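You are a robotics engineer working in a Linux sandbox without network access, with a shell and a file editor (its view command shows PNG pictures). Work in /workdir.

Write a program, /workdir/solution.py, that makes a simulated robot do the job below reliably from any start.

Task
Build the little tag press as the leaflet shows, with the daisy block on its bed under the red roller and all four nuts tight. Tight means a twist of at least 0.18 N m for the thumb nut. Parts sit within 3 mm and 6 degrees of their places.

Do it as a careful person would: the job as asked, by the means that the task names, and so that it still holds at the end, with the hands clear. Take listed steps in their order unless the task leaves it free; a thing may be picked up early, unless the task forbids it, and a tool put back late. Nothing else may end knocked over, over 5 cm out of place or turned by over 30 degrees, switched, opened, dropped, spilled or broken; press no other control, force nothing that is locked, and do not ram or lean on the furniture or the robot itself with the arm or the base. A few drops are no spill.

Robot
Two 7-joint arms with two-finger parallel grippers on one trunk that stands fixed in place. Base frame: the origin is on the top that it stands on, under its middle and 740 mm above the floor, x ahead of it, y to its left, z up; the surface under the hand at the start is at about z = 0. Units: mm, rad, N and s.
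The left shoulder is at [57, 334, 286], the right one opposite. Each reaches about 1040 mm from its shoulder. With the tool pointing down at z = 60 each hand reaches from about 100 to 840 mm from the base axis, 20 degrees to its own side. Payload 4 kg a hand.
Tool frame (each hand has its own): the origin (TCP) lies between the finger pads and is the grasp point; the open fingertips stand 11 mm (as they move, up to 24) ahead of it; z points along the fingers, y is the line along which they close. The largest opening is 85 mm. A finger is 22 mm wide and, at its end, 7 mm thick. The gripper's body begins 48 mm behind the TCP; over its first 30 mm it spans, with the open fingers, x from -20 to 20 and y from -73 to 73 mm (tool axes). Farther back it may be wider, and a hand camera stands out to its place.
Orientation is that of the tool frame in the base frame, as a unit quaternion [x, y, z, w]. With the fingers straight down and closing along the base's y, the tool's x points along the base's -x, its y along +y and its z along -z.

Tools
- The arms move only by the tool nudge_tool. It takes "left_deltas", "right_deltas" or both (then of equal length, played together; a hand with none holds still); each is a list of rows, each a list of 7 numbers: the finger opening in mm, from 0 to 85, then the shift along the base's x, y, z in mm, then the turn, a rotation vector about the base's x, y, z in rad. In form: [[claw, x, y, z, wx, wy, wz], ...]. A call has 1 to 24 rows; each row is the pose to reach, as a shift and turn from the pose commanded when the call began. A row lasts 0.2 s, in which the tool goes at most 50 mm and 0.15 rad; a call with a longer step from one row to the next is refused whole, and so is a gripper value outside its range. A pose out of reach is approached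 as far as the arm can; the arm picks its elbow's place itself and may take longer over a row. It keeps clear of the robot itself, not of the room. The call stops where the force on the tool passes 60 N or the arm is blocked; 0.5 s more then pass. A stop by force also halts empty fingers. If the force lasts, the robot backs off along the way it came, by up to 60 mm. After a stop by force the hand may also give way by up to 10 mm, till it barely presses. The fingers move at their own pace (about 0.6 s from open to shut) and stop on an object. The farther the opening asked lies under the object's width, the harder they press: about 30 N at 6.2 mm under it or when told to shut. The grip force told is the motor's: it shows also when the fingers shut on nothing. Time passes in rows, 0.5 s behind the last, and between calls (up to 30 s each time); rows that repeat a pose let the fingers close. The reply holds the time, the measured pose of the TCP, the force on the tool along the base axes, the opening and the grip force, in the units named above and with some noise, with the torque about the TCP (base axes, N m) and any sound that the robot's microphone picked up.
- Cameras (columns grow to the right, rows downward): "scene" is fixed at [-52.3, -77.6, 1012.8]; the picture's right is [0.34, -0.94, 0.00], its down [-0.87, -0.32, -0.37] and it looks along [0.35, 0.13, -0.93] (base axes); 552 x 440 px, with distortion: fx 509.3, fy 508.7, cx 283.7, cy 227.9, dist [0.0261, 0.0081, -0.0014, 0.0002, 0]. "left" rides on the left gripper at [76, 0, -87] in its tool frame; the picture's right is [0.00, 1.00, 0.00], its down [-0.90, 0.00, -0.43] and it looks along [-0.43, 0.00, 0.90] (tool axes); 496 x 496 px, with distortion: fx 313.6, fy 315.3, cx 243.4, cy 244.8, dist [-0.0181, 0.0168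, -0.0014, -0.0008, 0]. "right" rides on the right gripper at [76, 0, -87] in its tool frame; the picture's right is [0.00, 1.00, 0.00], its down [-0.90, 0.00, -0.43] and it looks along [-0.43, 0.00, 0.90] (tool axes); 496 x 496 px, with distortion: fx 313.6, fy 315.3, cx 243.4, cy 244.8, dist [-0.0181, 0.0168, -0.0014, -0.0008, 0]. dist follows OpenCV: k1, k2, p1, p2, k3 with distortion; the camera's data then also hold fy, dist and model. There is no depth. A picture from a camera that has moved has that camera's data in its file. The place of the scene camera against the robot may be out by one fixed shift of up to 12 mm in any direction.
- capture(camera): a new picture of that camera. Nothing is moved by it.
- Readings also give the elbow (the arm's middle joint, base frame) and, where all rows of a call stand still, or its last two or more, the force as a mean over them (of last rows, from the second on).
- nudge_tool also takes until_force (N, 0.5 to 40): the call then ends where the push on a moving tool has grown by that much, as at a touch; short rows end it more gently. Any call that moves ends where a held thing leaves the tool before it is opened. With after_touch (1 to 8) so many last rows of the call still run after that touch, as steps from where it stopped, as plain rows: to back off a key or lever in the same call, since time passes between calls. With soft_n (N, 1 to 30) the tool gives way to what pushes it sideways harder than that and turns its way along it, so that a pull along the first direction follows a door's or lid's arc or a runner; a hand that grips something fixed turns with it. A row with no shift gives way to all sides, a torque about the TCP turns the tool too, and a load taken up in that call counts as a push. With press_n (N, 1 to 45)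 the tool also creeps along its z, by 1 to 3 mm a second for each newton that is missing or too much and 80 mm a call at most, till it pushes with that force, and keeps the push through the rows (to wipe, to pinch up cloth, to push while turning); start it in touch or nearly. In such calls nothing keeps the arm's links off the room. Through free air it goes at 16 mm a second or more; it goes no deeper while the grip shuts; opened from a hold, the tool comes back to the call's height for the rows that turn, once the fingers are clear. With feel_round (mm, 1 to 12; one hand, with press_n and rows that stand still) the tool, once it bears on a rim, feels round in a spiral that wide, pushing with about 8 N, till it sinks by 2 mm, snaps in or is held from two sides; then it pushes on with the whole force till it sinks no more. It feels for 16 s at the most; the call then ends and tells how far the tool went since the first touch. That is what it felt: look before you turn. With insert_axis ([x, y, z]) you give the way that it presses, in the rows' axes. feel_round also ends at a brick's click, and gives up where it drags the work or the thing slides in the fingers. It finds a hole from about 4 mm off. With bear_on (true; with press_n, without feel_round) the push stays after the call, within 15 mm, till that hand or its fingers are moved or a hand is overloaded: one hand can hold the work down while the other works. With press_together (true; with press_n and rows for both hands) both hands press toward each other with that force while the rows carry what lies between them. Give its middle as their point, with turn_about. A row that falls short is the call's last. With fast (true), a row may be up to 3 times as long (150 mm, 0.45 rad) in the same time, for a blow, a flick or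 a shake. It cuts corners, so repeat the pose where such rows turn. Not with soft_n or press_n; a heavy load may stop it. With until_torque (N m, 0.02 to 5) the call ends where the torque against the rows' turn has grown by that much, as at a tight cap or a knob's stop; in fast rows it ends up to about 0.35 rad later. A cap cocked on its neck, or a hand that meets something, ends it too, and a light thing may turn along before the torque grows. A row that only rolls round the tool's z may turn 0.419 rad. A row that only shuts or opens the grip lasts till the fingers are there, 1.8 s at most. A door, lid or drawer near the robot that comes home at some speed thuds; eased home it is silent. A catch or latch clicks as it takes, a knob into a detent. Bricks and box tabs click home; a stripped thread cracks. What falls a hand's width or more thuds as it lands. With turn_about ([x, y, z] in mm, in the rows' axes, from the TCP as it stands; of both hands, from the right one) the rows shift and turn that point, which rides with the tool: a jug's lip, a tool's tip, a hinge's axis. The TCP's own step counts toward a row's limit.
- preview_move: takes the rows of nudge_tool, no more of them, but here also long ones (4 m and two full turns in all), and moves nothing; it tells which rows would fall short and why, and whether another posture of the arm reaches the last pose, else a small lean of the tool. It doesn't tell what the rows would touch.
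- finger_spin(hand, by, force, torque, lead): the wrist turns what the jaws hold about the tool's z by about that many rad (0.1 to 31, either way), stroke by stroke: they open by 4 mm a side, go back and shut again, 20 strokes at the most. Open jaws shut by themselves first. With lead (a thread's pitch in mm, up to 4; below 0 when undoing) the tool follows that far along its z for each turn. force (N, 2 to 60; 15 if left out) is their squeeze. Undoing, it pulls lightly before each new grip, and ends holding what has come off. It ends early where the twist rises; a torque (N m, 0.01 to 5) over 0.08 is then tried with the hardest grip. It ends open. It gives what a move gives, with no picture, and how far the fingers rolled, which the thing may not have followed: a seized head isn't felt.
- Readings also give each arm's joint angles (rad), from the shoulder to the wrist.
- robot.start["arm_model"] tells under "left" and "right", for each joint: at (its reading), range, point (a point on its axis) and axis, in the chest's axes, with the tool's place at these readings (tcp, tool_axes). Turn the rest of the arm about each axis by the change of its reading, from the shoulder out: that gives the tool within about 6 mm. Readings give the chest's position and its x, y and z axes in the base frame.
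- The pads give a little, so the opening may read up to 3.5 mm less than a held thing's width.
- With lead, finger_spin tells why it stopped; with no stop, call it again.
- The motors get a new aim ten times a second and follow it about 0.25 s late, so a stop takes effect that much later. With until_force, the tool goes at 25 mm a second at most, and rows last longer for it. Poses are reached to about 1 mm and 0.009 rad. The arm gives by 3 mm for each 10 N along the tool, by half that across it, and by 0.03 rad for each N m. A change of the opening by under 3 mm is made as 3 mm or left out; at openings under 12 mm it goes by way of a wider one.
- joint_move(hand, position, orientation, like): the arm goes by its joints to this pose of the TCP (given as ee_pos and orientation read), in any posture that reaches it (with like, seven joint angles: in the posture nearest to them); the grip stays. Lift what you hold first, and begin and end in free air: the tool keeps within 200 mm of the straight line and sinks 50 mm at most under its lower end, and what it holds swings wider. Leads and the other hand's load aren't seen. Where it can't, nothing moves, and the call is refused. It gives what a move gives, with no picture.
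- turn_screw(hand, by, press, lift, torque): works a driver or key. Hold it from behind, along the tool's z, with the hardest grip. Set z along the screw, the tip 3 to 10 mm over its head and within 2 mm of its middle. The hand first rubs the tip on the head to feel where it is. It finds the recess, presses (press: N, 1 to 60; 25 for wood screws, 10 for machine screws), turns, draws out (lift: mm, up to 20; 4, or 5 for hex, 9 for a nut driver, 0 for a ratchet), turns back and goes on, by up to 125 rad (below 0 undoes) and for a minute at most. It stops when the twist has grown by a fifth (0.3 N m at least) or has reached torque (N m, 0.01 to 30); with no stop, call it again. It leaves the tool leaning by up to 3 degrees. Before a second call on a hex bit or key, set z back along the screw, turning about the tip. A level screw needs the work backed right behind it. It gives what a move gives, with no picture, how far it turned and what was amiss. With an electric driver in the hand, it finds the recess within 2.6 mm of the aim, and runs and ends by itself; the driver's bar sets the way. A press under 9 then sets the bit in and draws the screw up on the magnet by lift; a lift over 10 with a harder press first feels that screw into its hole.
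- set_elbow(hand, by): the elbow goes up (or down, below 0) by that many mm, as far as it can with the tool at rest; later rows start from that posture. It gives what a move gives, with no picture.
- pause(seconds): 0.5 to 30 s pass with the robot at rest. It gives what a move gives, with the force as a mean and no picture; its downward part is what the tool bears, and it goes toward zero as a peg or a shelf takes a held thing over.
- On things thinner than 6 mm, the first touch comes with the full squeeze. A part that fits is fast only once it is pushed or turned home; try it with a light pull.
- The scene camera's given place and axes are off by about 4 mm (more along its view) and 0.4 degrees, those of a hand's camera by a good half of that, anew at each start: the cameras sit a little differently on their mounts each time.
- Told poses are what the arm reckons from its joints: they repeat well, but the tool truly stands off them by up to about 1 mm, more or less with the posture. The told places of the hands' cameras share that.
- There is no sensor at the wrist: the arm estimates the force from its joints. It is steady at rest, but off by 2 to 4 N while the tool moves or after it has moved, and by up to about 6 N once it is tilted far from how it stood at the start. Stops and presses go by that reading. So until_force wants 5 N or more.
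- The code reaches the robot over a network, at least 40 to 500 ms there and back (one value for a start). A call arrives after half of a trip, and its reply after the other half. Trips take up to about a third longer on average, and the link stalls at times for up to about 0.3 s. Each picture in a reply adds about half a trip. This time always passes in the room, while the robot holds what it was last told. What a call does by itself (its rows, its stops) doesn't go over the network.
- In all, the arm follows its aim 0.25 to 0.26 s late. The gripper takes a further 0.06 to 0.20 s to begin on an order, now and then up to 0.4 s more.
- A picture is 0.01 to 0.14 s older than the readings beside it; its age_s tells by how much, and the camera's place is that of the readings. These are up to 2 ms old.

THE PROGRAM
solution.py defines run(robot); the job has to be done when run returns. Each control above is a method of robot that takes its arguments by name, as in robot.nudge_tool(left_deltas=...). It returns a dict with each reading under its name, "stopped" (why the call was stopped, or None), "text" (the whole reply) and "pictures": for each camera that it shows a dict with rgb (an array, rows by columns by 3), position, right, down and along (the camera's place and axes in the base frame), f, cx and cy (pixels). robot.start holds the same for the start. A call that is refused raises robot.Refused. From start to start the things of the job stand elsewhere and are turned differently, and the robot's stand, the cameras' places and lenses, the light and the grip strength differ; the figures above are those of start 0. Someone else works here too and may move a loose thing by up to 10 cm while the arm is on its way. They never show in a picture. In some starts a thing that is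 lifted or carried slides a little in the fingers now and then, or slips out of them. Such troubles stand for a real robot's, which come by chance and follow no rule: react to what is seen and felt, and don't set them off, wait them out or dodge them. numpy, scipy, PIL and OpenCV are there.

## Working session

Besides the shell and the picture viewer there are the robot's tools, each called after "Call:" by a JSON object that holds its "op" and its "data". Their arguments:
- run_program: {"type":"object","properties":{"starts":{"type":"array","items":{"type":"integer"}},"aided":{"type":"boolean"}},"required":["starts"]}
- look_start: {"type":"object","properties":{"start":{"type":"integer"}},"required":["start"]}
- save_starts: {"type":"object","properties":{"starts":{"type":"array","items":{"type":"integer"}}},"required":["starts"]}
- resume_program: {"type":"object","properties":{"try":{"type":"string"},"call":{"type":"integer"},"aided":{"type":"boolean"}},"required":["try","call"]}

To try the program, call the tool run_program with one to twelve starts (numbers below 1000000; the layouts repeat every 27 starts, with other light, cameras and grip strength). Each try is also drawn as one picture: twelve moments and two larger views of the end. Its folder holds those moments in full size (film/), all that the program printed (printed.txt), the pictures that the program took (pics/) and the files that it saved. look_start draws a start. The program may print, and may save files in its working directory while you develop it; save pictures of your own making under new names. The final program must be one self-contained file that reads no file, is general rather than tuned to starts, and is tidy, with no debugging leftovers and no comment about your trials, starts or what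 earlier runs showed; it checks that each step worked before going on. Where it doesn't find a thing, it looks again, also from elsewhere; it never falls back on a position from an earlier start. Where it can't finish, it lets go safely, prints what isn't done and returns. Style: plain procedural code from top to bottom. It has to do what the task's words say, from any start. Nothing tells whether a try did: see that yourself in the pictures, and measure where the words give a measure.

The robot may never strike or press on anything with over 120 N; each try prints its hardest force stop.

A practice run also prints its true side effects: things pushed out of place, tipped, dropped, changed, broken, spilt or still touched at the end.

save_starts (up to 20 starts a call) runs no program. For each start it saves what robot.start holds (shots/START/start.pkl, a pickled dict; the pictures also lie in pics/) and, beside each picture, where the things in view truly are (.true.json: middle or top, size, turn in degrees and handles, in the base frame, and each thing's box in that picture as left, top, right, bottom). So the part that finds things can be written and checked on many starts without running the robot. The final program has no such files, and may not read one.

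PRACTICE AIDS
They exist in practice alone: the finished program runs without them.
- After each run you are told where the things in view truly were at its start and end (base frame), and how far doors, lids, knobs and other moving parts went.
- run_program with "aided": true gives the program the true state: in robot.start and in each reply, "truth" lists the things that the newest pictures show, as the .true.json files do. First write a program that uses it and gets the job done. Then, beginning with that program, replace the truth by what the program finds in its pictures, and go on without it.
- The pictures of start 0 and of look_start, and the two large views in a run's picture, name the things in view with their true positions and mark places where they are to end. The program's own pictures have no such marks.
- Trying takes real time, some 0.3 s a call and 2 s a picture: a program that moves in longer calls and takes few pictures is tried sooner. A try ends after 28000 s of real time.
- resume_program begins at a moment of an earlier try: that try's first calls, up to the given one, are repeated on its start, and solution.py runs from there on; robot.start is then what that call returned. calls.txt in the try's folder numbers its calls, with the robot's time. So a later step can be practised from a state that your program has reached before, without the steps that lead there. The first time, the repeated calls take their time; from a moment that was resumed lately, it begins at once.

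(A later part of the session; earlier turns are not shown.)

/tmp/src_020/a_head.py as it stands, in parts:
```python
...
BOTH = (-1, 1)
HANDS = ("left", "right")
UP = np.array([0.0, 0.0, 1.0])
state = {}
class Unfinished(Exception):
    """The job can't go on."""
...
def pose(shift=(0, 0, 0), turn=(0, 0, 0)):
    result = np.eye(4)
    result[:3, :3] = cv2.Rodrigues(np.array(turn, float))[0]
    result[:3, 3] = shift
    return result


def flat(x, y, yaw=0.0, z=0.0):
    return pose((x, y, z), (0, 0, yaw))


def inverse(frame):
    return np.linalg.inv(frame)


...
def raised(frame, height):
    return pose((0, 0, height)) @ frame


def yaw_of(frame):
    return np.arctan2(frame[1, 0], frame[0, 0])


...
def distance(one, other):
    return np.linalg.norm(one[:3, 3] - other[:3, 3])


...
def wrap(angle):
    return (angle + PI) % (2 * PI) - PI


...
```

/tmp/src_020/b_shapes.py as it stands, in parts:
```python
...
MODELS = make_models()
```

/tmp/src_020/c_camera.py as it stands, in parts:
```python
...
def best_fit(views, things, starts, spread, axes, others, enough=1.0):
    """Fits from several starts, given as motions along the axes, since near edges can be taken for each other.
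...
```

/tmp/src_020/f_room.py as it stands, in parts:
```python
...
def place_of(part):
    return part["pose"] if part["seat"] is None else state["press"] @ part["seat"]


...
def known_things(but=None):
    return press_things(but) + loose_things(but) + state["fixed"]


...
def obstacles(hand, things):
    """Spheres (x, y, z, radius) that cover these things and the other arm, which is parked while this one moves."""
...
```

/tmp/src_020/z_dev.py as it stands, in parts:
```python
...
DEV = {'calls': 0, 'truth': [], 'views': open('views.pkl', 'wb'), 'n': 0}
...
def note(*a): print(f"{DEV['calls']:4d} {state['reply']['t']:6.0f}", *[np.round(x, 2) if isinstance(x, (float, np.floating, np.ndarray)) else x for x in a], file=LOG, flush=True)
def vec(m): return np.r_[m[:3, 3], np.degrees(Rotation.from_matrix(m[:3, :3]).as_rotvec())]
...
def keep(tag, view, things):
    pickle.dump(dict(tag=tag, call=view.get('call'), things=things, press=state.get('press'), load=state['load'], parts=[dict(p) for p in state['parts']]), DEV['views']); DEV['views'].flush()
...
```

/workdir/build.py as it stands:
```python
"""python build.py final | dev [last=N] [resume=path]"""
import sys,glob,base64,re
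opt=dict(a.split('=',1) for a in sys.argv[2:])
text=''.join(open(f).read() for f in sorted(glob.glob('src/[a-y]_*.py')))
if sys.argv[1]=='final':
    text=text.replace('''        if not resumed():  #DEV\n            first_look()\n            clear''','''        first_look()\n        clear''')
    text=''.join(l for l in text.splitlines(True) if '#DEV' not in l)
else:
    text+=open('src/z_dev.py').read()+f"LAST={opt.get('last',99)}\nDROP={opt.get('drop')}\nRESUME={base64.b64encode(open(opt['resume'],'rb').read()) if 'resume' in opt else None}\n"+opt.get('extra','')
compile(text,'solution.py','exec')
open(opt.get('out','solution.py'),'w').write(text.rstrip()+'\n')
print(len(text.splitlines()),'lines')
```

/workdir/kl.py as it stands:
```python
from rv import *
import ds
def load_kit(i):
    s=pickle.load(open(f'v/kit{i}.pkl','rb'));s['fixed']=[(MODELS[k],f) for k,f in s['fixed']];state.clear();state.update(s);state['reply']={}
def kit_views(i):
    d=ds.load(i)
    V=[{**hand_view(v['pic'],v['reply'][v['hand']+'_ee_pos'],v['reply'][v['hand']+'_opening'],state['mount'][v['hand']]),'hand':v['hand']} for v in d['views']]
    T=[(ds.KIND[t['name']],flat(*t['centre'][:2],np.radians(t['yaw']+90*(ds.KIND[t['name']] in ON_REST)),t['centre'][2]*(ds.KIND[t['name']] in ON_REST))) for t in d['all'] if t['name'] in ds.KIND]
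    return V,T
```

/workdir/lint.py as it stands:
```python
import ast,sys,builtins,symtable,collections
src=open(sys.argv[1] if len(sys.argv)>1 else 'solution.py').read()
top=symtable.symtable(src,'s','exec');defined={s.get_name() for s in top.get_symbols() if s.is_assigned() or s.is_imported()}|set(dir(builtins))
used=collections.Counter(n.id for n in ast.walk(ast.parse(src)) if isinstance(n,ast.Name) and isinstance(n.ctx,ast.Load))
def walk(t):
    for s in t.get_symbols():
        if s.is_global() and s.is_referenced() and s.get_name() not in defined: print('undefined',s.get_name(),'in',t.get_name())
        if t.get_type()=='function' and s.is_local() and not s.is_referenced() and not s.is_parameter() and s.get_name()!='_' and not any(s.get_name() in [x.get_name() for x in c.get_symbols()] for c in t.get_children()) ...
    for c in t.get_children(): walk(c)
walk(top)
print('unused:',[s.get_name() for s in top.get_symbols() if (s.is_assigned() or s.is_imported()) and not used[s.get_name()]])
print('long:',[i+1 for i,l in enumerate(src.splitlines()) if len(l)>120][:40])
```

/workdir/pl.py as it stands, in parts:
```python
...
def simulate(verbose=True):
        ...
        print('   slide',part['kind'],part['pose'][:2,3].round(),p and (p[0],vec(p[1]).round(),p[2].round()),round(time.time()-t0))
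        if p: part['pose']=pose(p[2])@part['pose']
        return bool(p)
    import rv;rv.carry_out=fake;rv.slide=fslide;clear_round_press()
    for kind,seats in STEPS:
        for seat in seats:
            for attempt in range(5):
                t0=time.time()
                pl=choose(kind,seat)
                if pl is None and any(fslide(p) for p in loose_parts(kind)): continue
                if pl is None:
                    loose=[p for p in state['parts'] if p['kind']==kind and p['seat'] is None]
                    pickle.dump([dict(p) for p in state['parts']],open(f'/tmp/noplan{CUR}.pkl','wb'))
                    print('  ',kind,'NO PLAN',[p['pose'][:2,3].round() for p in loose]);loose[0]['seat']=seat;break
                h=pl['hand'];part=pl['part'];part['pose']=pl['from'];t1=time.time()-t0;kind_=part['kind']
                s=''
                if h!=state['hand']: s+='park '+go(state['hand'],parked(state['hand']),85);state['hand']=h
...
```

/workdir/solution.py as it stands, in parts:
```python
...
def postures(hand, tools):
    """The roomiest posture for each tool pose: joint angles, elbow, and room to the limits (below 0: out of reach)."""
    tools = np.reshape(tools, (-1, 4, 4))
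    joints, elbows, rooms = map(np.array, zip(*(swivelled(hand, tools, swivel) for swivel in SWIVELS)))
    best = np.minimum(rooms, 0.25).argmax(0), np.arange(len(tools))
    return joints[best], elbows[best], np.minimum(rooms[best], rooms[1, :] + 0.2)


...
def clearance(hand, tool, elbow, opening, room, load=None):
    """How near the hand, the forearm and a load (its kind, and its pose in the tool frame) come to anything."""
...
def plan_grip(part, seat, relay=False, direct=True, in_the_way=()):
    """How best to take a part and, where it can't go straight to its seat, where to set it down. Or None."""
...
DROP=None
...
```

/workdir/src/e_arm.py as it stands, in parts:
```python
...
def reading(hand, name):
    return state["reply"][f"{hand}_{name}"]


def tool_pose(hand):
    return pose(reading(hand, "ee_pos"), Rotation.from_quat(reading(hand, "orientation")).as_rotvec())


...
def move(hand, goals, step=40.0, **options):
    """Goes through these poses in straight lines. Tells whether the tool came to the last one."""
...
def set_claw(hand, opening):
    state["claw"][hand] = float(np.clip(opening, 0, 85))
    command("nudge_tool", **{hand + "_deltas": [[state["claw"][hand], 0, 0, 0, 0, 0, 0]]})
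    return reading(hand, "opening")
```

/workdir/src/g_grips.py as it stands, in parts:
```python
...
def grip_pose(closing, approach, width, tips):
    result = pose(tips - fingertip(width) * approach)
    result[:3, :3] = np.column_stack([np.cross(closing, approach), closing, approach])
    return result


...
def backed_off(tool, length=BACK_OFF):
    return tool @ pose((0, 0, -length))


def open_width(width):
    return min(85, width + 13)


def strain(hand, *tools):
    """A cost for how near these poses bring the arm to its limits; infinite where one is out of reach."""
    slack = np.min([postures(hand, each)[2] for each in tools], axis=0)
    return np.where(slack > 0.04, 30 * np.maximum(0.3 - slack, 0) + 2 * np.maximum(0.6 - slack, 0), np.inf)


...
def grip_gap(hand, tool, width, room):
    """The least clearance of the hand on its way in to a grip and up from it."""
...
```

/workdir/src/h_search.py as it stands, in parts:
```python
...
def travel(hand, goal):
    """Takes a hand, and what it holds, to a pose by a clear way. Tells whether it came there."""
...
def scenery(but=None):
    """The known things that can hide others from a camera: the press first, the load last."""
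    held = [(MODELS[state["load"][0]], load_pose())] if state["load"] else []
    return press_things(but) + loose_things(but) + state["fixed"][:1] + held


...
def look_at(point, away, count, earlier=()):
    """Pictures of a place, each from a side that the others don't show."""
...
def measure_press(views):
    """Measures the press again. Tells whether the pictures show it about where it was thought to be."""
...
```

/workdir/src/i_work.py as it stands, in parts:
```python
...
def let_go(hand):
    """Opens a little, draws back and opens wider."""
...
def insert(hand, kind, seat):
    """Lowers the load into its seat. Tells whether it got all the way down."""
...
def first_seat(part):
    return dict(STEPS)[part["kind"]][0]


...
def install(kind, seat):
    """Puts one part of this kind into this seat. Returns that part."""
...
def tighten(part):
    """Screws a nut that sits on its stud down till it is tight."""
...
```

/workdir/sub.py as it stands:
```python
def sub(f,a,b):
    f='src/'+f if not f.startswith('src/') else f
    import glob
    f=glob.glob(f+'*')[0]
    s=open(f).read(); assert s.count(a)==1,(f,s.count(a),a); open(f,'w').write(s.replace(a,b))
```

```bash
cd /workdir; export OMP_NUM_THREADS=1 OPENBLAS_NUM_THREADS=1; cat > /tmp/e5.py <<'E'
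import sys; sys.path.insert(0,'/workdir')
from sub import sub
sub('i_','''    """Whether a part's measured pose is that of this seat, either way round. A nut may still be up on its thread."""
''','''    """Whether a part's measured pose is that of this seat, either way round.

    A nut may still be up on its thread, and the bed anywhere along its supports.
    """
''')
sub('i_','''    centred = np.linalg.norm(shift[:2]) < (1.8 if kind == "bed" else 2.2)
''','''    centred = np.linalg.norm(shift[:2] / ((45, 4) if kind == "bed" else 2.2)) < 1
''')
sub('i_','''def find_some(kind):''','''def measure_bed(bed):
    """Measures where the bed lies along its supports, and the daisy block with it."""
    daisy = [part for part in state["parts"] if part["kind"] == "daisy" and part["seat"] is not None]
    starts, views = [flat(x, 0) for x in range(-44, 45, 2)], []
    for _ in range(3):
        views += look_at(raised(state["press"], 60)[:3, 3], 220, 1, views)
        if views and measure_press(views[-1:]):
            place, things = place_of(bed), [(MODELS[part["kind"]], place_of(part)) for part in (bed, *daisy)]
            others = [thing for thing in scenery(bed) if not daisy or thing[0] is not MODELS["daisy"]]
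            share, motion = best_fit(views[-1:], things, starts, (1, 1, 0.3, 0.002, 0.002, 0.02), place, others)
            seat = inverse(state["press"]) @ motion @ place
            note("bed", vec(seat), share)  #DEV
            keep("bed", views[-1], [("bed", motion @ place)])  #DEV
            if share > 0.5:
                bed["seat"] = flat(*seat[:2, 3], wrap(2 * yaw_of(seat)) / 2, bed["seat"][2, 3])
                for part in daisy:
                    part["seat"] = raised(bed["seat"], 10)
                return
    raise Unfinished("the press bed isn't to be seen on its supports")


def draw_bed(bed, seat):
    """Takes the bed by an end and draws it along its supports to this seat."""
    width, choices = 2 * MODELS["bed"]["half"][1], []
    for hand, end, a in itertools.product(HANDS, (-85, -81, 81, 85), BOTH):
        goal = state["press"] @ seat @ grip_pose(a * Y, -UP, width, np.array((end, 0, 1.5)))
        start = pose((bed["seat"] - seat)[0, 3] * state["press"][:3, 0]) @ goal
        room = obstacles(hand, known_things(bed))
        gap = min(grip_gap(hand, tool, width, room) for tool in (start, goal))
        cost = strain(hand, start, goal, backed_off(start))[0] + 3 * (hand != state["hand"]) - 2 * min(gap, 4)
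        choices += [(cost, hand, start, goal)] * int(gap > 0.3 and np.isfinite(cost))
    for _, hand, start, goal in sorted(choices, key=lambda choice: choice[0])[:3]:
        state["claw"][hand] = open_width(width)
        if travel(hand, backed_off(start)):
            if move(hand, [backed_off(start, 30), start], step=5, until_force=10):
                set_claw(hand, 0)
                move(hand, [goal], step=2, until_force=15)
                note("drawn", vec(inverse(start) @ tool_pose(hand)), reading(hand, "opening"), np.array(reading(hand, "ft_force")))  #DEV
            let_go(hand)
            return


def centre_bed():
    """Sees to it that the bed lies in the middle of the press. Returns its seat."""
    bed = next(part for part in state["parts"] if part["kind"] == "bed")
    for allowed in (1.3, 1.3, 1.8, 2.4):
        measure_bed(bed)
        if distance(bed["seat"], first_seat(bed)) < allowed:
            return bed["seat"]
        draw_bed(bed, first_seat(bed))
    raise Unfinished("the press bed won't stay in the middle")


def find_some(kind):''')
sub('i_','''                off = inverse(state["press"]) @ part["pose"]
                part["seat"] = flat(*off[:2, 3], yaw_of(off), seat[2, 3]) if kind == "bed" else seat
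''','''                part["seat"] = seat
''')
sub('i_','''            part = install(kind, seat)
            if kind == "nut":
                tighten(part)
            to_do.pop(0)
''','''            if kind == "rubber":
                centre_bed()
            part = install(kind, seat)
            if kind == "nut":
                tighten(part)
            to_do.pop(0)
        test_bed()  #DEV
        centre_bed()
''')
E
python /tmp/e5.py; cat >> src/z_dev.py <<'E'

def test_bed():
    if not DROP: return
    bed = next(part for part in state["parts"] if part["kind"] == "bed")
    centre_bed(); x = np.random.default_rng(DEV['calls']).choice([-14, -6, -2.5, 2.5, 6, 14]); note('TEST BED', x)
    draw_bed(bed, flat(x, 0, 0, 52))
E
(ALL=1 timeout 560 python dr.py bed,daisy,pressure 0 8 > /tmp/dra.txt 2>&1 &); ALL=1 timeout 560 python dr.py nut,bar,steel,rubber 0 8 > /tmp/drb.txt 2>&1; sleep 60; cat /tmp/dra.txt /tmp/drb.txt
```

```text
bed 0 L 21 rest 1  [ 473. -316.] rel [-249.  -58.] ok | relay[35>55 w56], relay[55>35 w56], seat 6s
bed 1 L 11 rest 1  [ 389. -195.] rel [-180. -110.] ok | relay[35>55 w56], relay[55>35 w56], seat 7s
bed 2 L 21 rest 1  [ 501. -347.] rel [-291.  -58.] ok | relay[35>55 w56], relay[55>35 w56], seat 6s
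bed 3 L 19 rest 1  [ 240. -258.] rel [-362.   17.] ok | relay[35>55 w56], relay[55>35 w56], seat 5s
bed 4 L 17 rest 2  [ 288. -319.] rel [ -16. -316.] ok | relay[35>35 w56], relay[55>35 w56], seat 6s
bed 5 L 16 rest 1  [ 350. -234.] rel [ -40. -326.] ok | relay[35>55 w56], relay[55>35 w56], seat 7s
bed 6 L 10 rest 2  [ 208. -277.] rel [-378.   84.] ok | relay[45>45 w56], relay[55>35 w56], seat 5s
bed 7 L 24 rest 2  [ 371. -608.] rel [-437. -120.] ok | relay[35>35 w56], relay[55>35 w56], seat 4s
== bed 8 / 8 ops 3.0
daisy 0 L 21 rest 1  [ 270. -358.] rel [-146.  122.] ok | relay[35>55 w50], relay[55>35 w50], seat 10s
daisy 1 L 11 rest 1  [ 435. -337.] rel [-322. -158.] ok | relay[35>55 w50], relay[45>45 w50], seat 8s
daisy 2 L 21 rest 2  [ 306. -386.] rel [-188.  121.] ok | relay[20>20 w38], relay[45>45 w38], seat 6s
daisy 3 L 19 rest 1  [288. -30.] rel [-129.   24.] ok | relay[0>0 w50], relay[35>55 w38], relay[45>45 w38], seat 9s
daisy 4 L 17 rest 3  [ 222. -158.] rel [ -31. -136.] ok | relay[0>0 w50], relay[45>45 w50], seat 6s
daisy 5 L 16 rest 2  [ 483. -185.] rel [  96. -307.] ok | relay[45>45 w38] gap1.2, relay[45>45 w38], seat 6s
daisy 6 L 10 rest 3  [ 264. -348.] rel [-442.   12.] ok | relay[35>55 w50], seat 3s
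daisy 7 L 24 rest 2  [ 121. -613.] rel [-451.  129.] ok | relay[55>35 w38], seat 3s
== daisy 8 / 8 ops 2.88
pressure 0 L 21 rest 0  [438. -99.] rel [ -63. -175.] ok | seat 1s
pressure 1 L 11 rest 1  [ 171. -192.] rel [-189.  113.] ok | relay[0>0 w30], relay[35>55 w30], seat 6s
pressure 2 L 21 rest 2  [  89. -111.] rel [161.  85.] ok | relay[0>0 w22], relay[35>55 w22], seat 8s
pressure 3 L 19 rest 3  [94. 33.] rel [-114.  227.] ok | relay[55>35 w22], relay[35>55 w22], seat 7s
pressure 4 L 17 rest 3  [403. 159.] rel [217. 124.] ok | relay[35>55 w22], relay[35>55 w22], seat 7s
pressure 5 L 16 rest 2  [ 332. -427.] rel [ -99. -507.] ok | relay[35>55 w22], seat 3s
pressure 6 L 10 rest 2  [241. -62.] rel [-161.   55.] ok | relay[35>55 w22], seat 4s
pressure 7 L 24 rest 3 plate [ 293. -135.] rel [ 32. -15.] FAIL no hand can take a pressure block | noslide 19s
== pressure 7 / 8 ops 2.25
345.] rel [-363.  -44.] FAIL loop | SLIDE, SLIDE, SLIDE, SLIDE, SLIDE, SLIDE, SLIDE, SLIDE 21s
== bed 0 / 12 ops 8.0
nut 0 L 21 rest 2  [ 344. -370.] rel [-201.   68.] ok | relay[45>45 w26], seat 8s
nut 1 L 11 rest 2  [440.  56.] rel [  65. -153.] ok | relay[10>10 w26], relay[35>55 w26], seat 9s
nut 2 L 21 rest 1 plate [ 284. -192.] rel [-31.   2.] FAIL no hand can take a thumb nut | noslide 47s
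nut 3 L 19 rest 1  [ 322. -110.] rel [-199.  -28.] ok | relay[45>45 w26], relay[35>55 w26], seat 7s
nut 4 L 17 rest 2  [ 208. -130.] rel [ -46. -112.] ok | relay[10>10 w26], relay[35>55 w26], seat 6s
nut 5 L 16 rest 1  [242. -33.] rel [ -90. -103.] ok | relay[0>0 w26], relay[55>35 w26], relay[35>55 w26], seat 12s
nut 6 L 10 rest 1  [437.  23.] rel [ -58. -128.] ok | relay[10>10 w26], relay[55>35 w26], relay[35>55 w26], seat 12s
nut 7 L 24 rest 1  [ 427. -445.] rel [-272. -161.] ok | relay[0>0 w26], relay[55>35 w26], relay[35>55 w26], seat 11s
== nut 7 / 8 ops 3.0
bar 0 L 21 rest 0  [ 599. -218.] rel [-259. -218.] ok | seat 0s
bar 1 L 11 rest 1  [272. 177.] rel [185.  16.] ok | relay[0>0 w74], relay[55>35 w74], seat 4s
bar 2 L 21 rest 1  [ 151. -219.] rel [ 41. 120.] ok | relay[20>20 w74] gap1.3, relay[55>35 w74], seat 6s
bar 3 L 19 rest 1  [215. 125.] rel [ 10. 131.] ok | SLIDE, relay[0>0 w74], relay[55>35 w74], seat 8s
bar 4 L 17 rest 0  [381. -22.] rel [149. -45.] ok | seat 0s
bar 5 L 16 rest 1  [ 184. -412.] rel [-248. -448.] ok | SLIDE, relay[55>35 w74], seat 4s
bar 6 L 10 rest 1 plate [373. 174.] rel [ 93. -59.] ok | relay[10>10 w74], relay[55>35 w74], seat 5s
bar 7 L 24 rest 1  [451.  55.] rel [ 231. -170.] ok | relay[55>35 w74], seat 2s
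== bar 8 / 8 ops 2.5
steel 0 L 21 rest 0  [200.  70.] rel [ 221. -108.] ok | seat 0s
steel 1 L 11 rest 0  [329. 246.] rel [260. -42.] ok | seat 0s
steel 2 L 21 rest 0  [145.  14.] rel [216. -30.] ok | seat 0s
steel 3 L 19 rest 0  [221. 290.] rel [166. 165.] ok | seat 0s
steel 4 L 17 rest 0  [384. 214.] rel [212. 182.] ok | seat 0s
steel 5 L 16 rest 0  [287. 178.] rel [ 9. 89.] ok | SLIDE, seat 8s
steel 6 L 10 rest 0  [210. 376.] rel [281. 121.] ok | relay[10>10 w29], seat 1s
steel 7 L 24 rest 0  [218. -23.] rel [142.  64.] ok | seat 0s
== steel 8 / 8 ops 1.25
rubber 0 L 21 rest 0  [197.  11.] rel [179. -67.] ok | seat 0s
rubber 1 L 11 rest 0  [322. 262.] rel [275. -35.] ok | seat 0s
rubber 2 L 21 rest 0  [133. -12.] rel [204.  -4.] ok | relay[55>55 w32] gap0.5, seat 1s
rubber 3 L 19 rest 0  [290. 237.] rel [130.  85.] ok | seat 0s
rubber 4 L 17 rest 0  [295. 221.] rel [127. 212.] ok | seat 0s
rubber 5 L 16 rest 0  [244. 231.] rel [-18. 151.] ok | seat 0s
rubber 6 L 10 rest 0  [314. 536.] rel [447.  28.] ok | relay[10>10 w32], seat 1s
rubber 7 L 24 rest 0  [303.  12.] rel [180. -19.] ok | relay[0>0 w32], seat 1s
== rubber 8 / 8 ops 1.38
```

```bash
cd /workdir; export OMP_NUM_THREADS=1 OPENBLAS_NUM_THREADS=1; sed -i 's/pl=choose(kind,seat)/pl=choose(loose_parts(kind),seat)/' pl.py; (timeout 570 python pl.py q 0 1 2 3 4 5 6 7 8 9 10 11 > /tmp/pa.txt 2>&1 &); timeout 570 python pl.py q 12 13 14 15 16 17 18 19 21 22 24 25 > /tmp/pb.txt 2>&1; sleep 20; cat /tmp/pa.txt /tmp/pb.txt | cut -c1-170
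```

```text
0
   relays ste20 nut20
1
   slide rubber [911. 300.] None 1
   steel l [850. 268.] cost 51.0 tilt 45 gap 2.0 room 0.28 1s  to 24:253 relay 13:96[710. 380.]
   rubber l [911. 300.] cost 62.0 tilt 47 gap 0.7 room 0.23 3s  to 17:222 relay 14:96[710. 360.]
   relays fra55 ste45 bed0 rub47 nut0 nut0
2
   relays fra45 bed0 dai20 rub35 pre0 bar10
3
   relays fra10 dai20 rub35 bar10 nut20
4
   pressure r [175. 258.] cost 8.6 tilt 0 gap 1.2 room 1.06 0s  to 13:205 carry 10:206
   bar r [170. -41.] cost 11.4 tilt 0 gap 1.6 room 0.22 0s  to 20:205 carry 12:189
   relays dai0
5
   aside bearing [140.  51.] [410. 140.]
   nut l [122. -66.] cost 9.8 tilt 0 gap 0.5 room 0.52 0s  to 14:206 carry 21:190
   relays fra45
6
   relays fra0 bea0 pre0 bar0
7
   relays dai45 pre10
8
   daisy l [ 196. -325.] cost 10.0 tilt 0 gap 0.4 room 0.56 0s  to 24:205 carry 24:206
   bar r [174. 329.] cost 9.8 tilt 0 gap 1.9 room 0.57 0s park 31:430 to 67:430 carry 14:189
   relays ste20 bea10 nut20 nut20
9
   relays dai20 pre10 pre10
10
   relays bea10 pre20 nut20
11
   relays
12
   relays bar20 bar10 nut20 nut10
13
   relays pre20 nut10 nut20
14
   relays
15
   bar l [465. 315.] cost 8.8 tilt 0 gap 1.1 room 0.53 0s  to 11:205 carry 9:189
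   relays fra45 fra45 bea0 rub10 pre20 nut35 nut35
16
   relays ste10 rub20 bar35
17
   relays fra20 pre20
18
   relays fra45 nut10
19
   relays ste10 rub20 pre20
21
   slide bar [ 158. -257.] ('left', array([ 162., -260.,   34., -179.,    0.,   18.]), array([ 49., -49.,   0.])) 0
   bar r [ 643. -192.] cost 17.4 tilt 0 gap 1.6 room 1.08 0s park 46:430 to 33:430 carry 22:206
   relays fra0 dai10 bea10
22
   relays ste20 dai0 rub45 nut0 nut0
24
   relays bar10 nut20
25
   relays fra0 bar20 nut10
```

```bash
cd /workdir; export OMP_NUM_THREADS=1 OPENBLAS_NUM_THREADS=1; cat > /tmp/e6.py <<'E'
import sys; sys.path.insert(0,'/workdir')
from sub import sub
sub('i_','''            if part["pose"] is None or plan_grip(part, None, in_the_way=earlier):
                break
''','''            if part["pose"] is None or distance(part["pose"], state["press"]) > 300:
                break
            if plan_grip(part, None, in_the_way=earlier):
                break
''')
sub('z_','''    k = rng.choice(near); move(hand, way[1:k + 1] or way[:1])
''','''    early = rng.random() < 0.6
    k = rng.integers(max(1, near[0])) if early else rng.choice(near); move(hand, way[1:k + 1] or way[:1])
    if early:
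        tilted = tool_pose(hand) @ pose((0, 0, -12), np.r_[rng.uniform(-0.4, 0.4, 2), 0])
        if postures(hand, tilted)[2][0] > 0.1 and clearance(hand, tilted, postures(hand, tilted)[1][0], 85, obstacles(hand, known_things()), state['load']) > 12: move(hand, [tilted])
''')
E
python /tmp/e6.py; python build.py dev drop=0.25 'extra=tighten=lambda p:None'; python lint.py solution.py | head; rm -rf /tmp/src_022; cp -r src /tmp/src_022; df -h . | tail -1
```

```text
2252 lines
unused local rest edge
unused local cap ring
unused local petal make_models
unused local reach fit
unused local moved fit
unused local view fit
unused local centred sightings
unused local turn between
unused local shift between
unused local attitude between
/dev/vda        252G  2.6G   79G   4% /
```

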